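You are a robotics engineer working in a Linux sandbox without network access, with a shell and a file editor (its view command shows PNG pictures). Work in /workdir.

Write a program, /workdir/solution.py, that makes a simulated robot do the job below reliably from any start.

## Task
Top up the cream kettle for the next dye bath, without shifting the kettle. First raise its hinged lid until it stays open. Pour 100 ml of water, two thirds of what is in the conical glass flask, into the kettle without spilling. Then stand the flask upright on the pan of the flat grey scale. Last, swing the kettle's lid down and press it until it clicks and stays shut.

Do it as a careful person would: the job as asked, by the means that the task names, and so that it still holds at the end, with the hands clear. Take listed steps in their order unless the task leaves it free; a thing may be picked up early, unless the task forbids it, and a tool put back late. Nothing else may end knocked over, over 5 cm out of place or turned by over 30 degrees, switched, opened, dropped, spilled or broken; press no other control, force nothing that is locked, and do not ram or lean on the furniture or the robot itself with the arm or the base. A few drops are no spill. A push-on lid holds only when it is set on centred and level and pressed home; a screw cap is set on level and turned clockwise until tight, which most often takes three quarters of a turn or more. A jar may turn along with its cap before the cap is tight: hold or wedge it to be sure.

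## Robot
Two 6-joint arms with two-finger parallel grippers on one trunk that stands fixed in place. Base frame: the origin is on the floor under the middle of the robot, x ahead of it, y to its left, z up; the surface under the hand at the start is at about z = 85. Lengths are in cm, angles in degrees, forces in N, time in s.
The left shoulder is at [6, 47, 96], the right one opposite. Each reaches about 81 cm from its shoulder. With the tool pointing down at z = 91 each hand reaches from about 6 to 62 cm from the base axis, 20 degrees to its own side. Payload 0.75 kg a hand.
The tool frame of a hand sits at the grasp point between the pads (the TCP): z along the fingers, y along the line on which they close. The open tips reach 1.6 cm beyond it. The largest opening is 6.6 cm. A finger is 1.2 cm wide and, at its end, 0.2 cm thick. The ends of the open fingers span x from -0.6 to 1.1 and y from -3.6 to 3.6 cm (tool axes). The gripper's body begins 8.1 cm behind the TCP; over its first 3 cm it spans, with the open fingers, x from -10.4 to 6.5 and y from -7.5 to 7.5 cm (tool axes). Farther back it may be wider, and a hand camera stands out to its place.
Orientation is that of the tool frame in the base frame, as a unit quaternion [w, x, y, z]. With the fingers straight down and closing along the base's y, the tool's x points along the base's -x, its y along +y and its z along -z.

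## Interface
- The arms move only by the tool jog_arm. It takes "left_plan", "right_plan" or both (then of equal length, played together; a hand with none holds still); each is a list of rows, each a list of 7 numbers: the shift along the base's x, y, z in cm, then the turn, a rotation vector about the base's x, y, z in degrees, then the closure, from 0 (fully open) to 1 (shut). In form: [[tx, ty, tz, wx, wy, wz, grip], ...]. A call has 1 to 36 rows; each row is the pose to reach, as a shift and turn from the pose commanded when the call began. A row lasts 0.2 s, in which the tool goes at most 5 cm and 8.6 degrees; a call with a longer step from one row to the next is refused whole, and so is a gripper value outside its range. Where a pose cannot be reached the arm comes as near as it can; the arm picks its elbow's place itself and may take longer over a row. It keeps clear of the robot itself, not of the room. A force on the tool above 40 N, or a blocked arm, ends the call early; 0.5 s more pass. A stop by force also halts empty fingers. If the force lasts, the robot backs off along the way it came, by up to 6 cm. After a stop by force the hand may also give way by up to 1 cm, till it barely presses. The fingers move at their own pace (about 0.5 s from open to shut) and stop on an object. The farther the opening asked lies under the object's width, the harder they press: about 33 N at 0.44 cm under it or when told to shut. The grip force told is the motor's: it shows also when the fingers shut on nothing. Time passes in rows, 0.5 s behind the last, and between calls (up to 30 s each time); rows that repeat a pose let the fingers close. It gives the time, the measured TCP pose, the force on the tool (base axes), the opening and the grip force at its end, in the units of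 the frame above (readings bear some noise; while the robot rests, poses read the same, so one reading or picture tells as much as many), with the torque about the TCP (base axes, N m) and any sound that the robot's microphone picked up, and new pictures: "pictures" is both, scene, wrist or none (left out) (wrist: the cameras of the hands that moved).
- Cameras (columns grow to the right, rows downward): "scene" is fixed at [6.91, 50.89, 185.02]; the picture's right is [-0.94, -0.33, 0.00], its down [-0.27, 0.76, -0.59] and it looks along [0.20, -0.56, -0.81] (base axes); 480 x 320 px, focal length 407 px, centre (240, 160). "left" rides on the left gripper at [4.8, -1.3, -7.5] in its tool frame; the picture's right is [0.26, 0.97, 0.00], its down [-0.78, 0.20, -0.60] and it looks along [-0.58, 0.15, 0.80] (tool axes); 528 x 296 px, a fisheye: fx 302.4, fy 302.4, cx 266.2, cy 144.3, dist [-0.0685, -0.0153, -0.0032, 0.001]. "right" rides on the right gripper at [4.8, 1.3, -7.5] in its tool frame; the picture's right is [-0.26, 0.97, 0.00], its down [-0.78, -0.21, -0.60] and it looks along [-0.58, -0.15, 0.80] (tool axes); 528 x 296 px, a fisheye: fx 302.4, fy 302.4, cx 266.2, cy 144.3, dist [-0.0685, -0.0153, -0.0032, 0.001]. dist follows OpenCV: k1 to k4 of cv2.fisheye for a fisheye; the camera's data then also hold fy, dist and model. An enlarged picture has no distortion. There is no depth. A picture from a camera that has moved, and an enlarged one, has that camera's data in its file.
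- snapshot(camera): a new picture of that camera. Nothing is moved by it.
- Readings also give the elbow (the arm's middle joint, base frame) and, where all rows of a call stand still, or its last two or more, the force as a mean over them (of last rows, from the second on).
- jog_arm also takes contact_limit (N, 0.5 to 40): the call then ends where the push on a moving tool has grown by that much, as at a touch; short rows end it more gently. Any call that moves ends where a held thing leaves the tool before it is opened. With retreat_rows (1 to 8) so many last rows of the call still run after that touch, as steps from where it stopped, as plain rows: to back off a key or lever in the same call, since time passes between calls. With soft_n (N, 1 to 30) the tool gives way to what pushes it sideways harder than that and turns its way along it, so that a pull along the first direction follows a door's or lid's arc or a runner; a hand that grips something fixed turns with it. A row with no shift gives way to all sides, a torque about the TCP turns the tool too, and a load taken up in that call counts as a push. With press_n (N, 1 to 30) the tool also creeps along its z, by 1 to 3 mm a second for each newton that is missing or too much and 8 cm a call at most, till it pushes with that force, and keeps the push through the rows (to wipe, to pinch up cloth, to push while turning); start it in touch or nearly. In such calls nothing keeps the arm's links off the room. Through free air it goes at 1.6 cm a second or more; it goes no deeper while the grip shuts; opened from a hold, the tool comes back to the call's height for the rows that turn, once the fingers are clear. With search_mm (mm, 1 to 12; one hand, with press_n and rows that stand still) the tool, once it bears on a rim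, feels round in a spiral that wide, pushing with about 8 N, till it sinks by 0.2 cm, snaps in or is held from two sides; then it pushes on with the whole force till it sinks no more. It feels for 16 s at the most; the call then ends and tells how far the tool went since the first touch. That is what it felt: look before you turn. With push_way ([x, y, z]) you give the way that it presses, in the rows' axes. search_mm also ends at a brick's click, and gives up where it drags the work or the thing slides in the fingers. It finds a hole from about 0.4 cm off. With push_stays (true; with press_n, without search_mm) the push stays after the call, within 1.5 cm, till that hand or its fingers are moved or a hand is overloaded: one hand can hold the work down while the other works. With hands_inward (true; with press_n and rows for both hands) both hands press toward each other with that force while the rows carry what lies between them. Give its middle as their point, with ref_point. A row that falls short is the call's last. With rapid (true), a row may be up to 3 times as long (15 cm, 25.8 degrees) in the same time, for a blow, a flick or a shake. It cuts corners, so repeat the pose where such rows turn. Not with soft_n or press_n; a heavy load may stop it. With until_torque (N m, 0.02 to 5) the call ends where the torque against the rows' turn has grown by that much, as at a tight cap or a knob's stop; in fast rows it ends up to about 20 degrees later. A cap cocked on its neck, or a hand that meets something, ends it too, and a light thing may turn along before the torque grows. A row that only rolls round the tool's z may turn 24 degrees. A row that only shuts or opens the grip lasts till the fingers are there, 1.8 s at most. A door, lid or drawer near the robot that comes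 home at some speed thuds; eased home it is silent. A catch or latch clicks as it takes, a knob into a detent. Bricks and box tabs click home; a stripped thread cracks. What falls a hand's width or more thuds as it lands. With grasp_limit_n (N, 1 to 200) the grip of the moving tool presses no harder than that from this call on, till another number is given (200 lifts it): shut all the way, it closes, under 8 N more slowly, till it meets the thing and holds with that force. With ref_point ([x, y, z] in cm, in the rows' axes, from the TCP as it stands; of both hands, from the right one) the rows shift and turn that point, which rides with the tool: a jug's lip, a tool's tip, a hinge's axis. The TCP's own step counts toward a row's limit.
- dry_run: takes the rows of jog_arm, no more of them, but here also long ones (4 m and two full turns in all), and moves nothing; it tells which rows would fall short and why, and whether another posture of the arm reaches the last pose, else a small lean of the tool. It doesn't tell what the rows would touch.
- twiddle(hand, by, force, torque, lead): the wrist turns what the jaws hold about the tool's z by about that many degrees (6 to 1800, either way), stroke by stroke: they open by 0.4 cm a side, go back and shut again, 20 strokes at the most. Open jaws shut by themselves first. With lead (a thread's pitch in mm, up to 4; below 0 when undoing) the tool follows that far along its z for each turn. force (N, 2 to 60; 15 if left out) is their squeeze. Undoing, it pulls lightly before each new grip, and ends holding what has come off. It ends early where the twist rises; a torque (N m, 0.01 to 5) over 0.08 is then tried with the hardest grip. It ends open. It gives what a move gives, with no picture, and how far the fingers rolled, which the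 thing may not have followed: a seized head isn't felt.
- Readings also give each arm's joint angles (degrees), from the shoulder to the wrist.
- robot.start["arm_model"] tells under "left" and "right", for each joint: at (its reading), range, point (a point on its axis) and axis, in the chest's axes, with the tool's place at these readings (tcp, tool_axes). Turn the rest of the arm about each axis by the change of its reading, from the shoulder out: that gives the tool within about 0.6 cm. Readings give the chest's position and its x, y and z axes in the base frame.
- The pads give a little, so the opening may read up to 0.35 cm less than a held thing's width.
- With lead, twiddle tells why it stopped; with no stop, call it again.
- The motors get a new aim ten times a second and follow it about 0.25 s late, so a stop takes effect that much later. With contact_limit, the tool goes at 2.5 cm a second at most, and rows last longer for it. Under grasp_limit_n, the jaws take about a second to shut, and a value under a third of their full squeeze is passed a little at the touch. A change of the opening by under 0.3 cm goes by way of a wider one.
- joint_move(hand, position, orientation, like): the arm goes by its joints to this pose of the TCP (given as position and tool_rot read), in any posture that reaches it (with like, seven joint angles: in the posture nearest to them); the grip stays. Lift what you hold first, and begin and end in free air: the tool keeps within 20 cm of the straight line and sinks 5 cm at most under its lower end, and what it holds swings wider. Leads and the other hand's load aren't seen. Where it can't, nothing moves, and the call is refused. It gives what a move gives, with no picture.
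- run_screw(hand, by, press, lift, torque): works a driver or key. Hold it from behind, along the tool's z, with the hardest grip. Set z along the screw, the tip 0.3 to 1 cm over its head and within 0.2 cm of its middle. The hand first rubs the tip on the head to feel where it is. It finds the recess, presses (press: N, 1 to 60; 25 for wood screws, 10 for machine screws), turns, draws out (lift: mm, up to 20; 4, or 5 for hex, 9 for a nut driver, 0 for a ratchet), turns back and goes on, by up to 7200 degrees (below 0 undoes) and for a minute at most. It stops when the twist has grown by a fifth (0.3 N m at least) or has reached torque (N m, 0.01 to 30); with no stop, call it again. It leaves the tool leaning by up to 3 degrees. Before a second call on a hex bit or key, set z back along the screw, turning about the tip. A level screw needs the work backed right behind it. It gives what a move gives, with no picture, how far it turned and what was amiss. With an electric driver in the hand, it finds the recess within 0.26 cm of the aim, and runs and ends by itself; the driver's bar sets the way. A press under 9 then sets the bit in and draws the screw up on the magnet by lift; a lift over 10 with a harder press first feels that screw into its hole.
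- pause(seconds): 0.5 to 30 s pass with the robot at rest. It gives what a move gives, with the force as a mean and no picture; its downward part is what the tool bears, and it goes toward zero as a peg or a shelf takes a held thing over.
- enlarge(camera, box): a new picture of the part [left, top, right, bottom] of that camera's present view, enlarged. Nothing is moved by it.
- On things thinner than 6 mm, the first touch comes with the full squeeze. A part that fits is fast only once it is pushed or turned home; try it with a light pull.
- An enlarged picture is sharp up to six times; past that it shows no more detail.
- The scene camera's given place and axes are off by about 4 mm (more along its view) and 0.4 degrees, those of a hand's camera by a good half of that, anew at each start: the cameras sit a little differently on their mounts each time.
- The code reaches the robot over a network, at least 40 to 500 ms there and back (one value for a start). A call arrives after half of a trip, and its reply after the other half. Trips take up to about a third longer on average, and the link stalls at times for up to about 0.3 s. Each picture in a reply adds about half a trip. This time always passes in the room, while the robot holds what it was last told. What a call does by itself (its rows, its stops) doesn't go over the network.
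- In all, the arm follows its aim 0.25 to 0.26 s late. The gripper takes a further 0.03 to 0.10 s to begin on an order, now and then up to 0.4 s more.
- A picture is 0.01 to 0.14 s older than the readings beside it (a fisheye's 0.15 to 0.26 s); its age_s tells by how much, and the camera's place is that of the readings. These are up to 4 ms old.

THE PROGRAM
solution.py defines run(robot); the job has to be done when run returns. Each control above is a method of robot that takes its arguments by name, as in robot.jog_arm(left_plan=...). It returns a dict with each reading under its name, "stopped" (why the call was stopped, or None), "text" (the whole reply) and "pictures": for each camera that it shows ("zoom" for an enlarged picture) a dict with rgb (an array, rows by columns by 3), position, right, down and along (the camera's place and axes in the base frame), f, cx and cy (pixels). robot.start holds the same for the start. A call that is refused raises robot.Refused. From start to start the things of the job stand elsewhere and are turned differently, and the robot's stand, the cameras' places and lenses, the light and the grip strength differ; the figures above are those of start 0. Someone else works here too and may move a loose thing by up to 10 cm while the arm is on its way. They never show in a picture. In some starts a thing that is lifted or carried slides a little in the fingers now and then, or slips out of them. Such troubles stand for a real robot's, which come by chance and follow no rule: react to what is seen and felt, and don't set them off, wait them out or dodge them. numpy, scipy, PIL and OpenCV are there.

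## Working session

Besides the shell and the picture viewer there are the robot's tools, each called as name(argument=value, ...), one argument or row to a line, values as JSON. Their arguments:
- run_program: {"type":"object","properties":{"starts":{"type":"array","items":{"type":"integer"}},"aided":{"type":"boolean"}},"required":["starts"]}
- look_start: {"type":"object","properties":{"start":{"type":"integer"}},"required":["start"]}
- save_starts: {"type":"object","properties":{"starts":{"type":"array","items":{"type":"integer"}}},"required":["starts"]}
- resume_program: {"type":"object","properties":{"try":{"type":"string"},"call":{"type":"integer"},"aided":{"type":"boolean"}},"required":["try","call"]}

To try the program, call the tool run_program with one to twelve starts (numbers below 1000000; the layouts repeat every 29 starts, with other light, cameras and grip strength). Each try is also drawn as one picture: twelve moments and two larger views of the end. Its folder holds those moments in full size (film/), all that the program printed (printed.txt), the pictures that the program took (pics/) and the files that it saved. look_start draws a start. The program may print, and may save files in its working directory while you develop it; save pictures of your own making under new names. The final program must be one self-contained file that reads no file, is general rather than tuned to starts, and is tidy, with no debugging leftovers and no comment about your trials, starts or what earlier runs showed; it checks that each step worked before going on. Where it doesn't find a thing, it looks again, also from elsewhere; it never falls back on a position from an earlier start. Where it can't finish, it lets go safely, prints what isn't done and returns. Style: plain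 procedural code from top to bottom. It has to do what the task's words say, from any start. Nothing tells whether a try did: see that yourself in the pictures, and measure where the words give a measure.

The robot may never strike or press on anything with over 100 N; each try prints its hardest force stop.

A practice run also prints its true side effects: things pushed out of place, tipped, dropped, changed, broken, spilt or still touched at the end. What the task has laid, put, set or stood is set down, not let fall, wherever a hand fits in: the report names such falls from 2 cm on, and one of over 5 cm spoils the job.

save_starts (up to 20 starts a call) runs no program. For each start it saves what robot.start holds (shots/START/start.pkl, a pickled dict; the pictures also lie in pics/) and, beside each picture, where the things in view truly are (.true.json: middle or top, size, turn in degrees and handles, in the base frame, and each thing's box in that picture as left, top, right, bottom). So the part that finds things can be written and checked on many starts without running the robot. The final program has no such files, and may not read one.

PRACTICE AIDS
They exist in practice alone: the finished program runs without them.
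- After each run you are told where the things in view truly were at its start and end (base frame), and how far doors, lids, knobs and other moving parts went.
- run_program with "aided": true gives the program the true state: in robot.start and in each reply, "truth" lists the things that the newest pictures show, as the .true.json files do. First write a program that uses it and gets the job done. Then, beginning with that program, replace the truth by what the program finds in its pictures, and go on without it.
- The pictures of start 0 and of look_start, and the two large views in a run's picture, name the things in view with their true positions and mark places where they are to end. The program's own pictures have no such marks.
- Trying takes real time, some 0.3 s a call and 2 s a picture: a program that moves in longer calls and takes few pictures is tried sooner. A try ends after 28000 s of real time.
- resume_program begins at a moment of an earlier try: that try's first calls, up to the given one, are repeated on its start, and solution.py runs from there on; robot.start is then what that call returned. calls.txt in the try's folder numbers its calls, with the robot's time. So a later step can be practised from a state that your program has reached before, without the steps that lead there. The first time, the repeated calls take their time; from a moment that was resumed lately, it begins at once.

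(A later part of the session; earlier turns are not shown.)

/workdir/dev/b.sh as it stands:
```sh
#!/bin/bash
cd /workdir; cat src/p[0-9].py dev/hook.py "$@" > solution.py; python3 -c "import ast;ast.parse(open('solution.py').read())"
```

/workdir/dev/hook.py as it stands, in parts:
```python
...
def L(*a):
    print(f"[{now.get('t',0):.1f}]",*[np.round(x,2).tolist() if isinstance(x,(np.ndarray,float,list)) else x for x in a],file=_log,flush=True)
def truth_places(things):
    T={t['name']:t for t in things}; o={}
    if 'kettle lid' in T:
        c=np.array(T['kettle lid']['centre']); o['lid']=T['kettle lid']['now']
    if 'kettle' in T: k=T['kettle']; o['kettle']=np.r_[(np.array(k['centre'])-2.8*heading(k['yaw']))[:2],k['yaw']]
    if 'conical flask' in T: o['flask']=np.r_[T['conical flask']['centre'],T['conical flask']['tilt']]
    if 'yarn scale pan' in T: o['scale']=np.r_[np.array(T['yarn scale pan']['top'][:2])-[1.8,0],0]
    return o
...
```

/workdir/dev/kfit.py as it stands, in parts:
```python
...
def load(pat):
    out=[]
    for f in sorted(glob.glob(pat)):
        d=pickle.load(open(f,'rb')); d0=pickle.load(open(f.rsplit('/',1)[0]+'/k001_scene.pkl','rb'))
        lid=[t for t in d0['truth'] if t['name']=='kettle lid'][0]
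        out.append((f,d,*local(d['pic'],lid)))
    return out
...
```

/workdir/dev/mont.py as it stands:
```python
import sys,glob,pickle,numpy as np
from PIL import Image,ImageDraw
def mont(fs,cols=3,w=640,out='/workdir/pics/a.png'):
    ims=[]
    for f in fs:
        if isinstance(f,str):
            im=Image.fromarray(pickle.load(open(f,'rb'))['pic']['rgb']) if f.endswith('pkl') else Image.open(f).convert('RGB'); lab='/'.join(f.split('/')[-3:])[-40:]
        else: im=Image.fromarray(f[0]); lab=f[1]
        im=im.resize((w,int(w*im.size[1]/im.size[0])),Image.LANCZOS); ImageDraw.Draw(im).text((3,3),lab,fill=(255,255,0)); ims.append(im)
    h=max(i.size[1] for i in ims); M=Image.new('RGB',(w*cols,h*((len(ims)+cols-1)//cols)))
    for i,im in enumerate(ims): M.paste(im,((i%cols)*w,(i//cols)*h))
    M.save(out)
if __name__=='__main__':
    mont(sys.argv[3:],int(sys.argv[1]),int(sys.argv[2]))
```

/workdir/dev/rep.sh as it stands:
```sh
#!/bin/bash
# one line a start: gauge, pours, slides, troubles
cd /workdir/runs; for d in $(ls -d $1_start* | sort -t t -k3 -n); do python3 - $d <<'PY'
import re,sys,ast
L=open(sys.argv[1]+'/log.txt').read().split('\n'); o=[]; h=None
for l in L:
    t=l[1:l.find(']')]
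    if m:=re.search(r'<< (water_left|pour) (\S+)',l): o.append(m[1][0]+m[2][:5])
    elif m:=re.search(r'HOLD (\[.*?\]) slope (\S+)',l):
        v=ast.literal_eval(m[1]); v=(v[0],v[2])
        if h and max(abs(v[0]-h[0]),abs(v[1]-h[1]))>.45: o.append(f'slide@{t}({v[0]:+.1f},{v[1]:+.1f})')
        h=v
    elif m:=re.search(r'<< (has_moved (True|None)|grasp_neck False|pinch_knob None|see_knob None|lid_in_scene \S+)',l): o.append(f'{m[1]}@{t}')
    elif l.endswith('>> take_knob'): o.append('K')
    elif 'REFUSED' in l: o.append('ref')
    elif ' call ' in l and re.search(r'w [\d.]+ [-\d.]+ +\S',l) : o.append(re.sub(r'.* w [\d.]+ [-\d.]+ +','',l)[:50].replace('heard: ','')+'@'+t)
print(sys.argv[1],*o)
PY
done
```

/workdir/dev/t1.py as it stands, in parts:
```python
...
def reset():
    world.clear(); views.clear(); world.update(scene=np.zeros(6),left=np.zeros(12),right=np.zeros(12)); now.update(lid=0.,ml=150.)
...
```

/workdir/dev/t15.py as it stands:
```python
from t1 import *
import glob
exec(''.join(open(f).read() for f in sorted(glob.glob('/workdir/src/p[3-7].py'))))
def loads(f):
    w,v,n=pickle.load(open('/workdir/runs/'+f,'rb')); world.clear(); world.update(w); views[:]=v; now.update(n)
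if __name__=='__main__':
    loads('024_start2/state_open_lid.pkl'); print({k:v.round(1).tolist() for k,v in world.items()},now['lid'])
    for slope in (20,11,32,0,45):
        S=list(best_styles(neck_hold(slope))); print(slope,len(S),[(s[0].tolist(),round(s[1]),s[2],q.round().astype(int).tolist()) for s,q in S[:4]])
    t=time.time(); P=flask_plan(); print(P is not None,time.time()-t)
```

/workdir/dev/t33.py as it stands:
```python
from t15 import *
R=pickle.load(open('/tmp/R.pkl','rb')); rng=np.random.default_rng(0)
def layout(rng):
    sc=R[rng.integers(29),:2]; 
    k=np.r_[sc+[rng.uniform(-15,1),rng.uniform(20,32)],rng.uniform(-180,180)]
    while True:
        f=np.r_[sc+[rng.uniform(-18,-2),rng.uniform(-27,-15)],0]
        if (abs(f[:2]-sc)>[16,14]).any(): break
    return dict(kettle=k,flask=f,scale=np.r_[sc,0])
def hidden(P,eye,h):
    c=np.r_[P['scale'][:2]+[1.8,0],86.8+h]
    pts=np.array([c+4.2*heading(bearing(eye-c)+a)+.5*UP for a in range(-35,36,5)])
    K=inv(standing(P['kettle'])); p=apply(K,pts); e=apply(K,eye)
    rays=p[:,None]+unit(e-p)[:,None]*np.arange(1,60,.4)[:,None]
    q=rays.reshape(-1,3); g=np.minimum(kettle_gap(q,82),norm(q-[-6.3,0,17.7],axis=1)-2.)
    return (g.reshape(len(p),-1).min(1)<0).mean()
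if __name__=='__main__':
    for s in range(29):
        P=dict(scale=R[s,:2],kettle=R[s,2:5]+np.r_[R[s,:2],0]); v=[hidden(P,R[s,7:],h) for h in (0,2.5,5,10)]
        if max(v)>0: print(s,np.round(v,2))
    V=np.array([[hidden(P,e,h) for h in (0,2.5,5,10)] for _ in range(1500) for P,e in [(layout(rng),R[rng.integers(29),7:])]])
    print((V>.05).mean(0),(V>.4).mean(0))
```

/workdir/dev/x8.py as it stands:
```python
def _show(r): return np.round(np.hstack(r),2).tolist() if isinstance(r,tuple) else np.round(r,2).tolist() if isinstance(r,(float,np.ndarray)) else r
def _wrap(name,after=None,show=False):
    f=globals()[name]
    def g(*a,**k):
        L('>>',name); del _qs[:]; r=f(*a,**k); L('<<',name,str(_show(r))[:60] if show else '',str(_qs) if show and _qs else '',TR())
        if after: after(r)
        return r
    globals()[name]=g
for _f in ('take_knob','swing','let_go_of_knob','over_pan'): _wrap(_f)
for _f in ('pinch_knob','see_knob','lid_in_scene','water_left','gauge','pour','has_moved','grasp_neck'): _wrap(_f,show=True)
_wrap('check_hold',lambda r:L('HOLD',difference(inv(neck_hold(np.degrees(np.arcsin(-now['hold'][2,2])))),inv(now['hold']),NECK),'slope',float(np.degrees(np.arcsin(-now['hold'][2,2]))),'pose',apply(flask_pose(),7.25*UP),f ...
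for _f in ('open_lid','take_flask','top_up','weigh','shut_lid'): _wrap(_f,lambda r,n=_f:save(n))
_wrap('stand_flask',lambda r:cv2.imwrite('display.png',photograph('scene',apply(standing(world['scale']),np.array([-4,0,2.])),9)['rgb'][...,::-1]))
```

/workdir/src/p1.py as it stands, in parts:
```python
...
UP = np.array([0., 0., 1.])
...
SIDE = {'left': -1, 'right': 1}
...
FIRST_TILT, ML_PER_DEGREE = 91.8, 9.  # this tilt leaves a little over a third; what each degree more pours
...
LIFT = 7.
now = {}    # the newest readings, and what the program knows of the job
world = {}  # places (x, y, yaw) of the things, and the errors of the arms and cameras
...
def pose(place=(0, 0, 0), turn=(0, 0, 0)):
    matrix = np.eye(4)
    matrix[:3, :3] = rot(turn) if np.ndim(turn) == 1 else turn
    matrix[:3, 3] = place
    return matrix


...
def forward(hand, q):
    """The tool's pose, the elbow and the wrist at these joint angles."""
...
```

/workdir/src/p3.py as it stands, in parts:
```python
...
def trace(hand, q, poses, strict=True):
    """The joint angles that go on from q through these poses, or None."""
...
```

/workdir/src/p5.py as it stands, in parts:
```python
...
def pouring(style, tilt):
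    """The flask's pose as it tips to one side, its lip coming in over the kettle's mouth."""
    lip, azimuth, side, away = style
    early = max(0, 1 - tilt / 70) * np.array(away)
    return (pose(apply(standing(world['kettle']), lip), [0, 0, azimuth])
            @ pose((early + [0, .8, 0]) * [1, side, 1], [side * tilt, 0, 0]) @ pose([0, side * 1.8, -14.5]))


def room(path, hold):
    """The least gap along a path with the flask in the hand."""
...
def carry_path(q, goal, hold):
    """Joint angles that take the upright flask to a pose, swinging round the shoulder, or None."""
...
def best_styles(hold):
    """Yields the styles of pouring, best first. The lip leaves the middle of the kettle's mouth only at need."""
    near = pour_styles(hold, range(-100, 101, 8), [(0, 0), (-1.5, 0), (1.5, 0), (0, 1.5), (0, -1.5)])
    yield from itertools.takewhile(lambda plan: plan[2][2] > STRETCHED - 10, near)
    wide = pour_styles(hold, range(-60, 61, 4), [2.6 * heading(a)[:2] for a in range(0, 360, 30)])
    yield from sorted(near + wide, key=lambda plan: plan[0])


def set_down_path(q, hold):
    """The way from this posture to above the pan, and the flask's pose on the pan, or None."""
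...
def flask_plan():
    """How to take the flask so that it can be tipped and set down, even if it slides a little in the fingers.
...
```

```bash
cd /workdir/dev && cat > t65.py <<'E'
from t33 import *
for s,seed in ((1,1),):
    r=np.random.default_rng([s,seed]); reset(); world.update(truth_places(json.load(open(f'/workdir/shots/{s}/pics/000_scene.true.json'))['things']))
    world['kettle']=world['kettle']+r.normal(0,[.3,.3,1]); world['flask']=world['flask']+r.normal(0,[.3,.3,0]); now['lid']=82.
    for h in SIDE: world[h][6:]=r.normal(0,[1,1,1,2.5,1.5,1.5])
    P=flask_plan(); hold,q=P[-2:]; F=forward('right',q)[0]@pose([0,0,6]); q1=trace('right',q,[F,pose(LIFT*UP)@F])[-1]; home=F@inv(hold); del world['flask']
    print(world['kettle'])
    for d in ([0,0,0],[1.3,0,1.2]):
      h=pose(d)@hold; n=0
      for cost,style,tipped in best_styles(h):
        if tipped[4]*q1[4]<0: continue
        n+=1
        if n>8: break
        o=[]
        for away in ((0, 12, 3), (-8, 10, 1), (-15, 4, 1), (-4, 7, 8), (0, 0, 13), (-16, 0, 5)):
            path = trace('right', tipped, [pouring((*style, away), tilt) @ h for tilt in range(60, -1, -10)])
            if not path: o.append('unreach'); continue
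            if not room(path,h): o.append('room'); continue
            if (q1*path[-1])[3:5].min()<0: o.append('sign'); continue
            way=carry_path(q1,pouring((*style, away), 0),h)
            o.append('noway' if not way else 'other' if abs(way[-1]-path[-1]).max()>1 else 'ok' if set_down_path(way[-1],h) else 'nodown')
        print(d,round(cost,1),style[0].round(1),round(style[1]),style[2],tipped.round(),o)
E
python3 t65.py
```

```text
[35.06000616  9.1726737  -6.6998463 ]
[0, 0, 0] 1.5 [-0.5  0.  26.5] 27 1 [ 74.  36.  65. -97.  29.  -7.] ['unreach', 'room', 'room', 'unreach', 'unreach', 'room']
[0, 0, 0] 1.5 [-2.   0.  26.5] 67 1 [ 60.  30.  75. 106.  26. 140.] ['unreach', 'unreach', 'unreach', 'unreach', 'unreach', 'unreach']
[0, 0, 0] 1.6 [-0.5 -1.5 25. ] 67 1 [ 58.  29.  79. 110.  30. 135.] ['unreach', 'unreach', 'unreach', 'unreach', 'unreach', 'unreach']
[0, 0, 0] 1.6 [-0.5 -1.5 25. ] 27 1 [  74.   34.   72. -105.   29.    2.] ['unreach', 'room', 'room', 'room', 'room', 'room']
[0, 0, 0] 1.7 [-0.5  0.  25. ] 67 1 [ 58.  32.  75. 108.  28. 137.] ['unreach', 'unreach', 'unreach', 'unreach', 'unreach', 'unreach']
[0, 0, 0] 1.7 [-0.5  0.  26.5] 59 1 [ 62.  30.  75. 117.  18. 132.] ['unreach', 'unreach', 'unreach', 'unreach', 'unreach', 'unreach']
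[0, 0, 0] 1.7 [-0.5 -1.5 25. ] 59 1 [ 61.  29.  80. 125.  20. 122.] ['unreach', 'unreach', 'unreach', 'unreach', 'unreach', 'unreach']
[0, 0, 0] 1.7 [-2.  0. 25.] 67 1 [ 60.  31.  77. 111.  27. 135.] ['unreach', 'unreach', 'unreach', 'unreach', 'unreach', 'unreach']
[1.3, 0, 1.2] 1.8 [-0.5  0.  28. ] 19 1 [ 74.  39.  57. -87.  36. -18.] ['unreach', 'unreach', 'room', 'unreach', 'unreach', 'room']
[1.3, 0, 1.2] 2.0 [-0.5  0.  28. ] 11 1 [ 76.  43.  50. -84.  46. -21.] ['unreach', 'unreach', 'unreach', 'unreach', 'unreach', 'room']
[1.3, 0, 1.2] 2.0 [-0.5  0.  28. ] 27 1 [ 72.  36.  62. -91.  26. -14.] ['unreach', 'unreach', 'room', 'unreach', 'unreach', 'room']
[1.3, 0, 1.2] 2.2 [-2.   0.  26.5] 27 1 [ 74.  36.  65. -97.  28.  -8.] ['unreach', 'unreach', 'room', 'unreach', 'unreach', 'room']
[1.3, 0, 1.2] 2.4 [-0.5  0.  26.5] 19 1 [ 74.  39.  59. -91.  36. -13.] ['unreach', 'unreach', 'room', 'unreach', 'unreach', 'room']
[1.3, 0, 1.2] 2.4 [-2.  0. 28.] 19 1 [ 76.  39.  58. -87.  38. -17.] ['unreach', 'unreach', 'room', 'unreach', 'unreach', 'room']
[1.3, 0, 1.2] 2.4 [-0.5 -1.5 28. ] 19 1 [ 74.  36.  62. -90.  36. -14.] ['unreach', 'unreach', 'room', 'unreach', 'unreach', 'room']
[1.3, 0, 1.2] 2.5 [-2.   0.  26.5] 19 1 [ 76.  39.  60. -91.  38. -13.] ['unreach', 'unreach', 'room', 'unreach', 'unreach', 'room']
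```

```bash
cd /workdir && cat > dev/x14.py <<'E'
import sys as _sys
_pp=pour_plan; _c=[0]; FIRST_TILT=90.5
def pour_plan(*a):
    if _sys._getframe(1).f_code.co_name=='pour':
        _c[0]+=1
        if _c[0] in (1,3): L('FORCED REGRASP'); return None
    return _pp(*a)
E
dev/b.sh dev/x8.py dev/x14.py
```

```text
(no output)
```

run_program(
  starts=[100,74,27],
  aided=true,
)

```text
start 100: the program ran to its end; ended at 481 s after 293 calls; force stops 0; side effects: none; picture: runs/039_start100/film.png
truly, at the start (base frame, cm): kettle lid middle [37.5, 16.1, 104.9], turned to -0.0 degrees (shut 0.0, open 82.0); conical flask middle [33.1, -39.3, 92.2], turned -171.0 degrees; kettle middle [35.4, 14.2, 94.8], turned -136.0 degrees; yarn scale pan top [45.8, -15.0, 86.8], turned -90.0 degrees; wad of wool waste middle [29.5, -50.5, 85.7], turned 10.0 degrees; wad of wool waste middle [35.0, -53.5, 85.7], turned -40.0 degrees; wad of wool waste middle [41.0, -51.5, 85.7], turned -90.0 degrees; empty paper tube middle [50.0, -64.0, 86.4], turned 90.0 degrees; yarn scale tare button middle [35.4, -20.5, 86.9], slid to -0.0 (shut 0.0, open 0.2); lint roller middle [60.2, -34.9, 87.6], turned 0.0 degrees; kettle switch middle [27.0, 19.5, 87.2], turned to -0.0 degrees (shut 0.0, open 14.0); rust yarn cop middle [53.5, 72.5, 87.6], turned 83.0 degrees; threaded madder yarn cop middle [70.0, -59.0, 101.8], turned -90.0 degrees
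truly, at the end (base frame, cm): kettle lid middle [37.5, 16.4, 104.9], turned to -0.0 degrees (shut 0.0, open 82.0); conical flask middle [46.2, -14.9, 94.0], turned -161.0 degrees; kettle middle [35.5, 14.4, 94.8], turned -135.0 degrees; yarn scale pan top [45.8, -15.0, 86.8], turned -90.0 degrees; wad of wool waste middle [41.0, -51.5, 85.7], turned -90.0 degrees; wad of wool waste middle [35.0, -53.5, 85.7], turned -40.0 degrees; wad of wool waste middle [29.5, -50.5, 85.7], turned 10.0 degrees; threaded madder yarn cop middle [70.0, -59.0, 101.8], turned -90.0 degrees; lint roller middle [60.2, -34.9, 87.6], turned 0.0 degrees; empty paper tube middle [50.0, -64.0, 86.4], turned 90.0 degrees
truly, parts that move: kettle lid turns from 0 (shut) to 82 (open) degrees: -0 at the start, -0 to 82 on the way, -0 at the end; yarn scale tare button slides from 0 (shut) to 2 (open) mm: -0 at the start, -0 to -0 on the way, -0 at the end; kettle switch turns from 0 (shut) to 14 (open) degrees: -0 at the start, -0 to -0 on the way, 0 at the end; lint roller drum turns from 0 (shut) to 360 (open) degrees: -0 at the start, -0 to -0 on the way, -0 at the end; stapler arm turns from 0 (shut) to 9 (open) degrees: -0 at the start, -0 to -0 on the way, -0 at the end; reel crank turns from 0 (shut) to 360 (open) degrees: 0 at the start, 0 to 0 on the way, 0 at the end
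The flask has slipped out of the fingers.
Done: about 107 ml poured, the flask on the scale, the lid shut.

start 74: the program ran to its end; ended at 501 s after 270 calls; force stops 0; side effects: none; picture: runs/039_start74/film.png
truly, at the start (base frame, cm): kettle lid middle [36.5, 12.1, 104.9], turned to -0.0 degrees (shut 0.0, open 82.0); conical flask middle [36.5, -35.3, 92.2], turned -171.0 degrees; kettle middle [37.6, 9.5, 94.8], turned -65.0 degrees; yarn scale pan top [45.8, -15.0, 86.8], turned -90.0 degrees; wad of wool waste middle [29.5, -50.5, 85.7], turned 10.0 degrees; wad of wool waste middle [35.0, -53.5, 85.7], turned -40.0 degrees; wad of wool waste middle [41.0, -51.5, 85.7], turned -90.0 degrees; empty paper tube middle [50.0, -64.0, 86.4], turned 90.0 degrees; yarn scale tare button middle [35.4, -20.5, 86.9], slid to -0.0 (shut 0.0, open 0.2); lint roller middle [60.2, -34.9, 87.6], turned 0.0 degrees; threaded madder yarn cop middle [70.0, -59.0, 101.8], turned -90.0 degrees; rust yarn cop middle [53.5, 72.5, 87.6], turned 83.0 degrees
truly, at the end (base frame, cm): kettle lid middle [36.5, 12.1, 104.9], turned to -0.0 degrees (shut 0.0, open 82.0); conical flask middle [46.1, -15.1, 94.0], turned 171.0 degrees; kettle middle [37.6, 9.5, 94.8], turned -65.0 degrees; yarn scale pan top [45.8, -15.0, 86.8], turned -90.0 degrees; wad of wool waste middle [35.0, -53.5, 85.7], turned -40.0 degrees; wad of wool waste middle [29.5, -50.5, 85.7], turned 10.0 degrees; wad of wool waste middle [41.0, -51.5, 85.7], turned -90.0 degrees; threaded madder yarn cop middle [70.0, -59.0, 101.8], turned -90.0 degrees; lint roller middle [60.2, -34.9, 87.6], turned 0.0 degrees; empty paper tube middle [50.0, -64.0, 86.4], turned 90.0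 degrees; rust yarn cop middle [53.5, 72.5, 87.6], turned 83.0 degrees
truly, parts that move: kettle lid turns from 0 (shut) to 82 (open) degrees: -0 at the start, -0 to 82 on the way, -0 at the end; yarn scale tare button slides from 0 (shut) to 2 (open) mm: -0 at the start, -0 to -0 on the way, -0 at the end; kettle switch turns from 0 (shut) to 14 (open) degrees: -0 at the start, -0 to -0 on the way, 0 at the end; lint roller drum turns from 0 (shut) to 360 (open) degrees: -0 at the start, -0 to -0 on the way, -0 at the end; stapler arm turns from 0 (shut) to 9 (open) degrees: -0 at the start, -0 to -0 on the way, -0 at the end
Done: about 106 ml poured, the flask on the scale, the lid shut.

start 27: the program ran to its end; ended at 294 s after 251 calls; force stops 0; side effects: none; picture: runs/039_start27/film.png
truly, at the start (base frame, cm): kettle lid middle [38.6, 12.6, 104.9], turned to -0.0 degrees (shut 0.0, open 82.0); conical flask middle [36.2, -27.1, 92.2], turned -28.0 degrees; kettle middle [41.0, 13.9, 94.8], turned 29.0 degrees; yarn scale pan top [50.8, -10.0, 86.8], turned -90.0 degrees; wad of wool waste middle [34.5, -45.5, 85.7], turned 10.0 degrees; wad of wool waste middle [40.0, -48.5, 85.7], turned -40.0 degrees; wad of wool waste middle [46.0, -46.5, 85.7], turned -90.0 degrees; empty paper tube middle [55.0, -59.0, 86.4], turned 90.0 degrees; lint roller middle [65.2, -29.9, 87.6], turned 0.0 degrees
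truly, at the end (base frame, cm): kettle lid middle [38.6, 12.7, 104.9], turned to -0.0 degrees (shut 0.0, open 82.0); conical flask middle [50.9, -9.7, 94.0], turned 2.0 degrees; kettle middle [41.1, 14.0, 94.8], turned 29.0 degrees; yarn scale pan top [50.8, -10.0, 86.8], turned -90.0 degrees; wad of wool waste middle [34.5, -45.5, 85.7], turned 10.0 degrees; wad of wool waste middle [40.0, -48.5, 85.7], turned -40.0 degrees; wad of wool waste middle [46.0, -46.5, 85.7], turned -90.0 degrees; empty paper tube middle [55.0, -59.0, 86.4], turned 90.0 degrees
truly, parts that move: kettle lid turns from 0 (shut) to 82 (open) degrees: -0 at the start, -0 to 82 on the way, -0 at the end; yarn scale tare button slides from 0 (shut) to 2 (open) mm: -0 at the start, -0 to -0 on the way, -0 at the end; kettle switch turns from 0 (shut) to 14 (open) degrees: -0 at the start, -0 to -0 on the way, 0 at the end; lint roller drum turns from 0 (shut) to 360 (open) degrees: -0 at the start, -0 to -0 on the way, -0 at the end; stapler arm turns from 0 (shut) to 9 (open) degrees: -0 at the start, -0 to -0 on the way, -0 at the end; reel crank turns from 0 (shut) to 360 (open) degrees: 0 at the start, 0 to 0 on the way, 0 at the end
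Done: about 96 ml poured, the flask on the scale, the lid shut.
```

```bash
cd /workdir && dev/rep.sh 039; grep -n "FORCED\|HOLD\|take_flask\|<< grasp_neck\|<< water_left\|<< pour\|left the" runs/039_start100/log.txt | cut -c1-170; echo; grep " call " runs/039_start100/log.txt | awk '{for(i=1;i<=NF;i++) if($i=="w") printf "%s:%s/%s ", $3,$(i+1),$(i+2)}' | cut -c600-3000; cd dev; python3 disp.py 039
```

```text
039_start27 K ref p90.89 w58.32 slide@199.8(+0.1,-0.7) p92.18 slide@219.4(-0.5,+0.1) w53.82 K ref click@285.7
039_start74 K grasp_neck False@167.4 p91.12 w71.8 slide@273.8(-1.0,-0.7) slide@322.7(-0.2,+0.1) p93.53 w55.99 slide@383.0(-0.5,+0.8) p94.1 w44.31 K click@490.9
039_start100 K ref see_knob None@50.9 see_knob None@53.5 stopped in row 9 (right hand): the held thing left@168.6 p90.79 w72.08 p93.32 w61.03 p94.69 w42.82 K click@471.1
103:[66.9] >> take_flask
169:[128.4] << grasp_neck True  {'lid': 82.0, 'kettle': [37.4, 16.2, -137.0], 'flask': [33.1, -39.5, 99.3, 0.0], 'scale': [44.0, -15.0, 0.0]}
170:[128.4] << take_flask   {'lid': 82.0, 'kettle': [37.4, 16.2, -137.0], 'flask': [33.1, -39.5, 99.3, 0.0], 'scale': [44.0, -15.0, 0.0]}
171:[128.4] SAVED take_flask after call 96
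175:[128.4] HOLD [-0.04, -0.0, 0.11, 0.0, 0.0, 0.0] slope 10.81 pose [32.59, -39.52, 99.34] 0.26
179:[128.4] FORCED REGRASP
185:[130.6] HOLD [-0.22, -0.0, 0.16, 0.0, 0.0, 0.0] slope 9.92 pose [32.56, -39.69, 99.16] 1.23
194:[137.2] >> take_flask
215:[164.8] << grasp_neck True  {'lid': 82.0, 'kettle': [37.4, 16.2, -137.0], 'flask': [33.4, -39.2, 99.1, 1.0], 'scale': [44.0, -15.0, 0.0]}
216:[164.8] << take_flask   {'lid': 82.0, 'kettle': [37.4, 16.2, -137.0], 'flask': [33.4, -39.2, 99.1, 1.0], 'scale': [44.0, -15.0, 0.0]}
217:[164.8] SAVED take_flask after call 114
220:[164.8] HOLD [-0.12, 0.0, 0.05, 0.0, 0.0, 0.0] slope 11.12 pose [32.87, -39.23, 99.17] 0.39
224:[168.6]  call 117 jog_arm right 35 q [-7, 0, 121, -96, -74, -118] F [5.0, 1.5, 3.7] w 0.0 21.8 stopped in row 9 (right hand): the held thing left the tool; the comman
233:[177.0] >> take_flask
258:[212.6] << grasp_neck True  {'lid': 82.0, 'kettle': [37.4, 16.2, -137.0], 'flask': [38.6, -36.2, 99.2, 1.0], 'scale': [44.0, -15.0, 0.0]}
259:[212.6] << take_flask   {'lid': 82.0, 'kettle': [37.4, 16.2, -137.0], 'flask': [38.6, -36.2, 99.2, 1.0], 'scale': [44.0, -15.0, 0.0]}
260:[212.6] SAVED take_flask after call 137
264:[212.6] HOLD [-0.3, -0.0, 0.16, 0.0, 0.0, 0.0] slope 10.42 pose [37.88, -36.52, 99.39] 0.82
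268:[212.6] FORCED REGRASP
274:[214.8] HOLD [-0.34, -0.0, 0.12, 0.0, 0.0, 0.0] slope 10.22 pose [38.04, -36.57, 98.93] 0.72
283:[221.3] >> take_flask
304:[246.5] << grasp_neck True  {'lid': 82.0, 'kettle': [37.4, 16.2, -137.0], 'flask': [39.0, -35.8, 99.1, 1.0], 'scale': [44.0, -15.0, 0.0]}
305:[246.5] << take_flask   {'lid': 82.0, 'kettle': [37.4, 16.2, -137.0], 'flask': [39.0, -35.8, 99.1, 1.0], 'scale': [44.0, -15.0, 0.0]}
306:[246.5] SAVED take_flask after call 155
309:[246.5] HOLD [-0.27, -0.0, 0.19, 0.0, 0.0, 0.0] slope 10.29 pose [38.22, -36.18, 99.28] 0.6
320:[253.0] HOLD [-0.12, -0.0, 0.1, 0.0, 0.0, 0.0] slope 9.83 pose [30.18, 1.12, 118.3] 0.98
328:[257.8] HOLD [-0.23, -0.0, 0.12, 0.0, 0.0, 0.0] slope 10.86 pose [27.99, 16.12, 119.64] 60.96
340:[278.6] << pour 90.79 [0.5, 0.44, 0.39, 0.5, 0.51, 0.32, 0.41, 0.43, 0.38, 0.43, 0.43, 0.28, 0.42, 0.38, 0.4] {'lid': 81.9, 'kettle': [37.4, 16.2, -137.0], 'flask': [
345:[278.6] HOLD [-0.54, -0.0, 0.39, 0.0, 0.0, 0.0] slope 10.37 pose [29.99, 0.69, 118.81] 0.72
427:[303.3] << water_left 72.08  {'lid': 81.9, 'kettle': [37.4, 16.2, -137.0], 'flask': [46.2, -14.9, 99.5, 2.0], 'scale': [44.0, -15.0, 0.0]}
431:[303.3] HOLD [-0.4, 0.0, 0.44, 0.0, 0.0, 0.0] slope 11.71 pose [45.48, -15.05, 99.52] 0.79
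443:[314.3] HOLD [-0.48, -0.0, 0.44, 0.0, 0.0, 0.0] slope 10.98 pose [27.87, 1.98, 118.73] 1.21
451:[319.1] HOLD [-0.46, 0.0, 0.37, 0.0, 0.0, 0.0] slope 11.57 pose [28.37, 17.13, 119.68] 60.97
463:[342.6] << pour 93.32 [0.5, 0.41, 0.45, 0.44, 0.44, 0.3, 0.43, 0.3, 0.43, 0.44, 0.34, 0.31, 0.4, 0.23, 0.44] {'lid': 81.8, 'kettle': [37.4, 16.2, -137.0], 'flask': [2
468:[342.6] HOLD [-0.31, -0.0, 0.57, 0.0, 0.0, 0.0] slope 10.46 pose [28.04, 2.23, 118.76] 1.14
520:[364.6] << water_left 61.03  {'lid': 81.8, 'kettle': [37.4, 16.2, -137.0], 'flask': [46.1, -15.0, 99.6, 1.0], 'scale': [44.0, -15.0, 0.0]}
524:[364.6] HOLD [-0.37, 0.0, 0.69, 0.0, 0.0, 0.0] slope 11.65 pose [45.61, -14.96, 99.51] 1.81
535:[374.9] HOLD [-0.52, -0.0, 0.82, 0.0, 0.0, 0.0] slope 9.86 pose [26.68, 1.17, 114.87] 1.71
543:[379.7] HOLD [-0.5, -0.0, 0.71, 0.0, 0.0, 0.0] slope 9.19 pose [28.02, 14.72, 119.35] 60.89
555:[401.6] << pour 94.69 [0.52, 0.26, 0.46, 0.51, 0.43, 0.32, 0.45, 0.37, 0.45, 0.34, 0.27, 0.27, 0.42, 0.26, 0.44] {'lid': 81.8, 'kettle': [37.4, 16.2, -137.0], 'flask'
560:[401.6] HOLD [-0.68, -0.0, 0.73, 0.0, 0.0, 0.0] slope 8.57 pose [26.79, 1.37, 114.62] 0.59
644:[426.1] << water_left 42.82  {'lid': 81.8, 'kettle': [37.4, 16.2, -137.0], 'flask': [46.1, -14.9, 99.3, 1.0], 'scale': [44.0, -15.0, 0.0]}
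651:[426.1] HOLD [-0.55, -0.0, 0.79, 0.0, 0.0, 0.0] slope 9.72 pose [45.39, -15.16, 99.35] 1.53
664:[429.9] HOLD [-0.48, -0.0, 0.77, 0.0, 0.0, 0.0] slope 9.96 pose [45.39, -14.95, 99.13] 0.39

.6/0.1 88:6.6/0.1 89:6.6/0.1 91:6.6/0.1 93:6.6/0.1 94:3.17/27.9 95:3.17/28.0 96:3.17/28.8 99:3.17/27.9 101:3.17/27.4 102:3.17/27.9 103:6.58/0.2 104:6.58/0.1 106:6.58/0.1 107:6.58/0.1 109:6.58/0.1 111:6.58/0.1 112:3.2/28.1 113:3.2/28.1 114:3.2/28.7 117:0.0/21.8 118:6.58/0.0 119:6.58/0.1 120:6.58/0.0 121:6.58/0.1 122:6.58/0.0 125:6.58/0.0 126:6.58/0.1 127:6.58/0.1 128:6.58/0.1 129:6.58/0.1 130:6.58/0.0 132:6.58/0.0 134:6.58/0.0 135:3.17/27.5 136:3.17/27.6 137:3.17/28.3 140:3.17/27.3 142:3.17/28.4 143:3.13/26.8 144:6.6/0.0 145:6.6/0.3 147:6.6/0.1 148:6.6/0.0 150:6.6/0.0 152:6.6/0.0 153:3.2/28.2 154:3.2/28.5 155:3.2/27.8 158:3.2/27.7 161:3.17/28.2 164:3.17/28.2 165:3.17/27.9 166:3.17/28.1 167:3.17/27.9 168:3.17/28.0 169:3.1/28.0 172:3.1/27.8 174:3.1/28.0 175:3.1/28.1 177:3.1/28.3 179:3.1/27.7 181:3.1/27.7 182:3.1/28.0 183:3.1/27.8 185:3.1/27.7 187:3.1/28.2 191:3.1/27.9 192:3.1/28.2 195:3.1/28.1 198:3.1/27.9 199:3.1/28.1 200:3.1/28.0 201:3.1/28.3 202:3.1/28.0 203:3.08/28.3 206:3.08/27.6 207:3.08/27.9 209:3.06/28.2 210:3.06/27.8 211:3.06/27.3 212:3.06/28.2 213:3.06/27.9 215:3.06/27.4 217:3.06/28.1 221:3.06/27.9 224:3.06/28.1 227:3.06/27.8 228:3.06/28.0 229:3.06/28.1 230:3.06/27.8 231:3.06/28.2 232:3.06/27.8 235:3.06/28.2 237:3.06/27.9 238:3.06/28.4 239:3.06/28.0 241:3.06/28.0 243:3.06/27.9 245:3.06/28.1 246:3.06/27.6 247:3.06/28.1 249:3.06/27.7 251:3.06/27.5 255:3.06/27.8 258:3.06/28.2 259:3.06/28.2 260:6.55/0.0 261:6.55/0.0 264:6.55/0.0 265:6.55/0.0 266:6.55/0.1 267:6.55/0.0 268:6.55/0.0 270:4.6/0.1 271:4.6/0.0 272:4.6/0.1 273:4.6/0.0 274:4.6/0.1 275:4.6/0.0 276:6.55/0.0 279:4.6/0.0 281:4.6/0.0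 283:2.28/8.5 284:2.28/8.0 285:2.28/8.2 286:4.58/0.0 287:4.58/0.0 288:6.55/0.1 290:4.58/0.0 291:4.58/0.2 292:4.58/0.0 
```

View /workdir/pics/a.png

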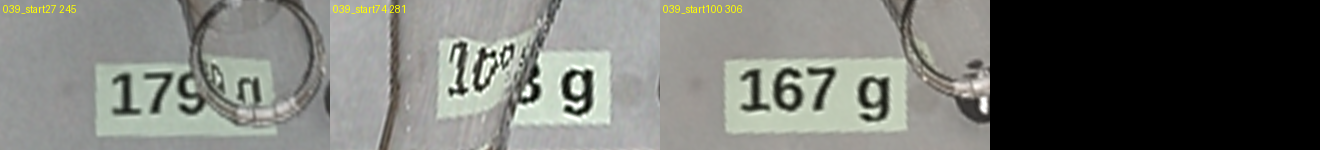

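```bash
cd /workdir && grep -n "grasp_neck False" -B12 runs/039_start74/log.txt | cut -c1-200 | grep -v "drive miss"; dev/b.sh dev/x8.py
```

```text
175-[161.5] >> has_moved
176-[161.5]  fit 22 right 6.0 q 0.46
177-[161.5]  remember flask [36.39, -35.17, 8.21] right [0.1, 0.18, 0.02, 0.13, 0.1, -0.01, 0.57, 0.32, 0.1, -0.59, 0.76, 1.64] misfit [5.5, 2.5, 3.1, 4.4, 3.1, 2.9, 2.0, 3.4, 5.2, 1.9, 2.6, 3.2, 2.4,
178-[161.5] << has_moved False  {'lid': 82.0, 'kettle': [36.4, 12.0, -65.0], 'flask': [36.7, -35.5, 92.2, 0.0], 'scale': [44.0, -15.0, 0.0]}
179-[163.2]  call 92 jog_arm right 2 q [55, 10, 137, -97, 71, -35] F [-8.1, -7.9, 3.6] w 6.56 0.1  
181-[164.7]  call 93 jog_arm right 3 q [55, 10, 137, -98, 71, -34] F [-5.0, -9.2, 4.3] w 3.24 29.3  
182-[166.0]  call 94 jog_arm right 3 q [56, 7, 137, -95, 71, -39] F [1.1, -1.4, -15.6] w 3.24 30.1  
184-[167.4]  call 95 jog_arm right 3 q [56, -4, 132, -91, 70, -54] F [1.3, 2.2, -9.2] w 0.0 20.8  
186:[167.4] << grasp_neck False  {'lid': 82.0, 'kettle': [36.4, 12.0, -65.0], 'flask': [36.3, -35.4, 92.3, 0.0], 'scale': [44.0, -15.0, 0.0]}
```

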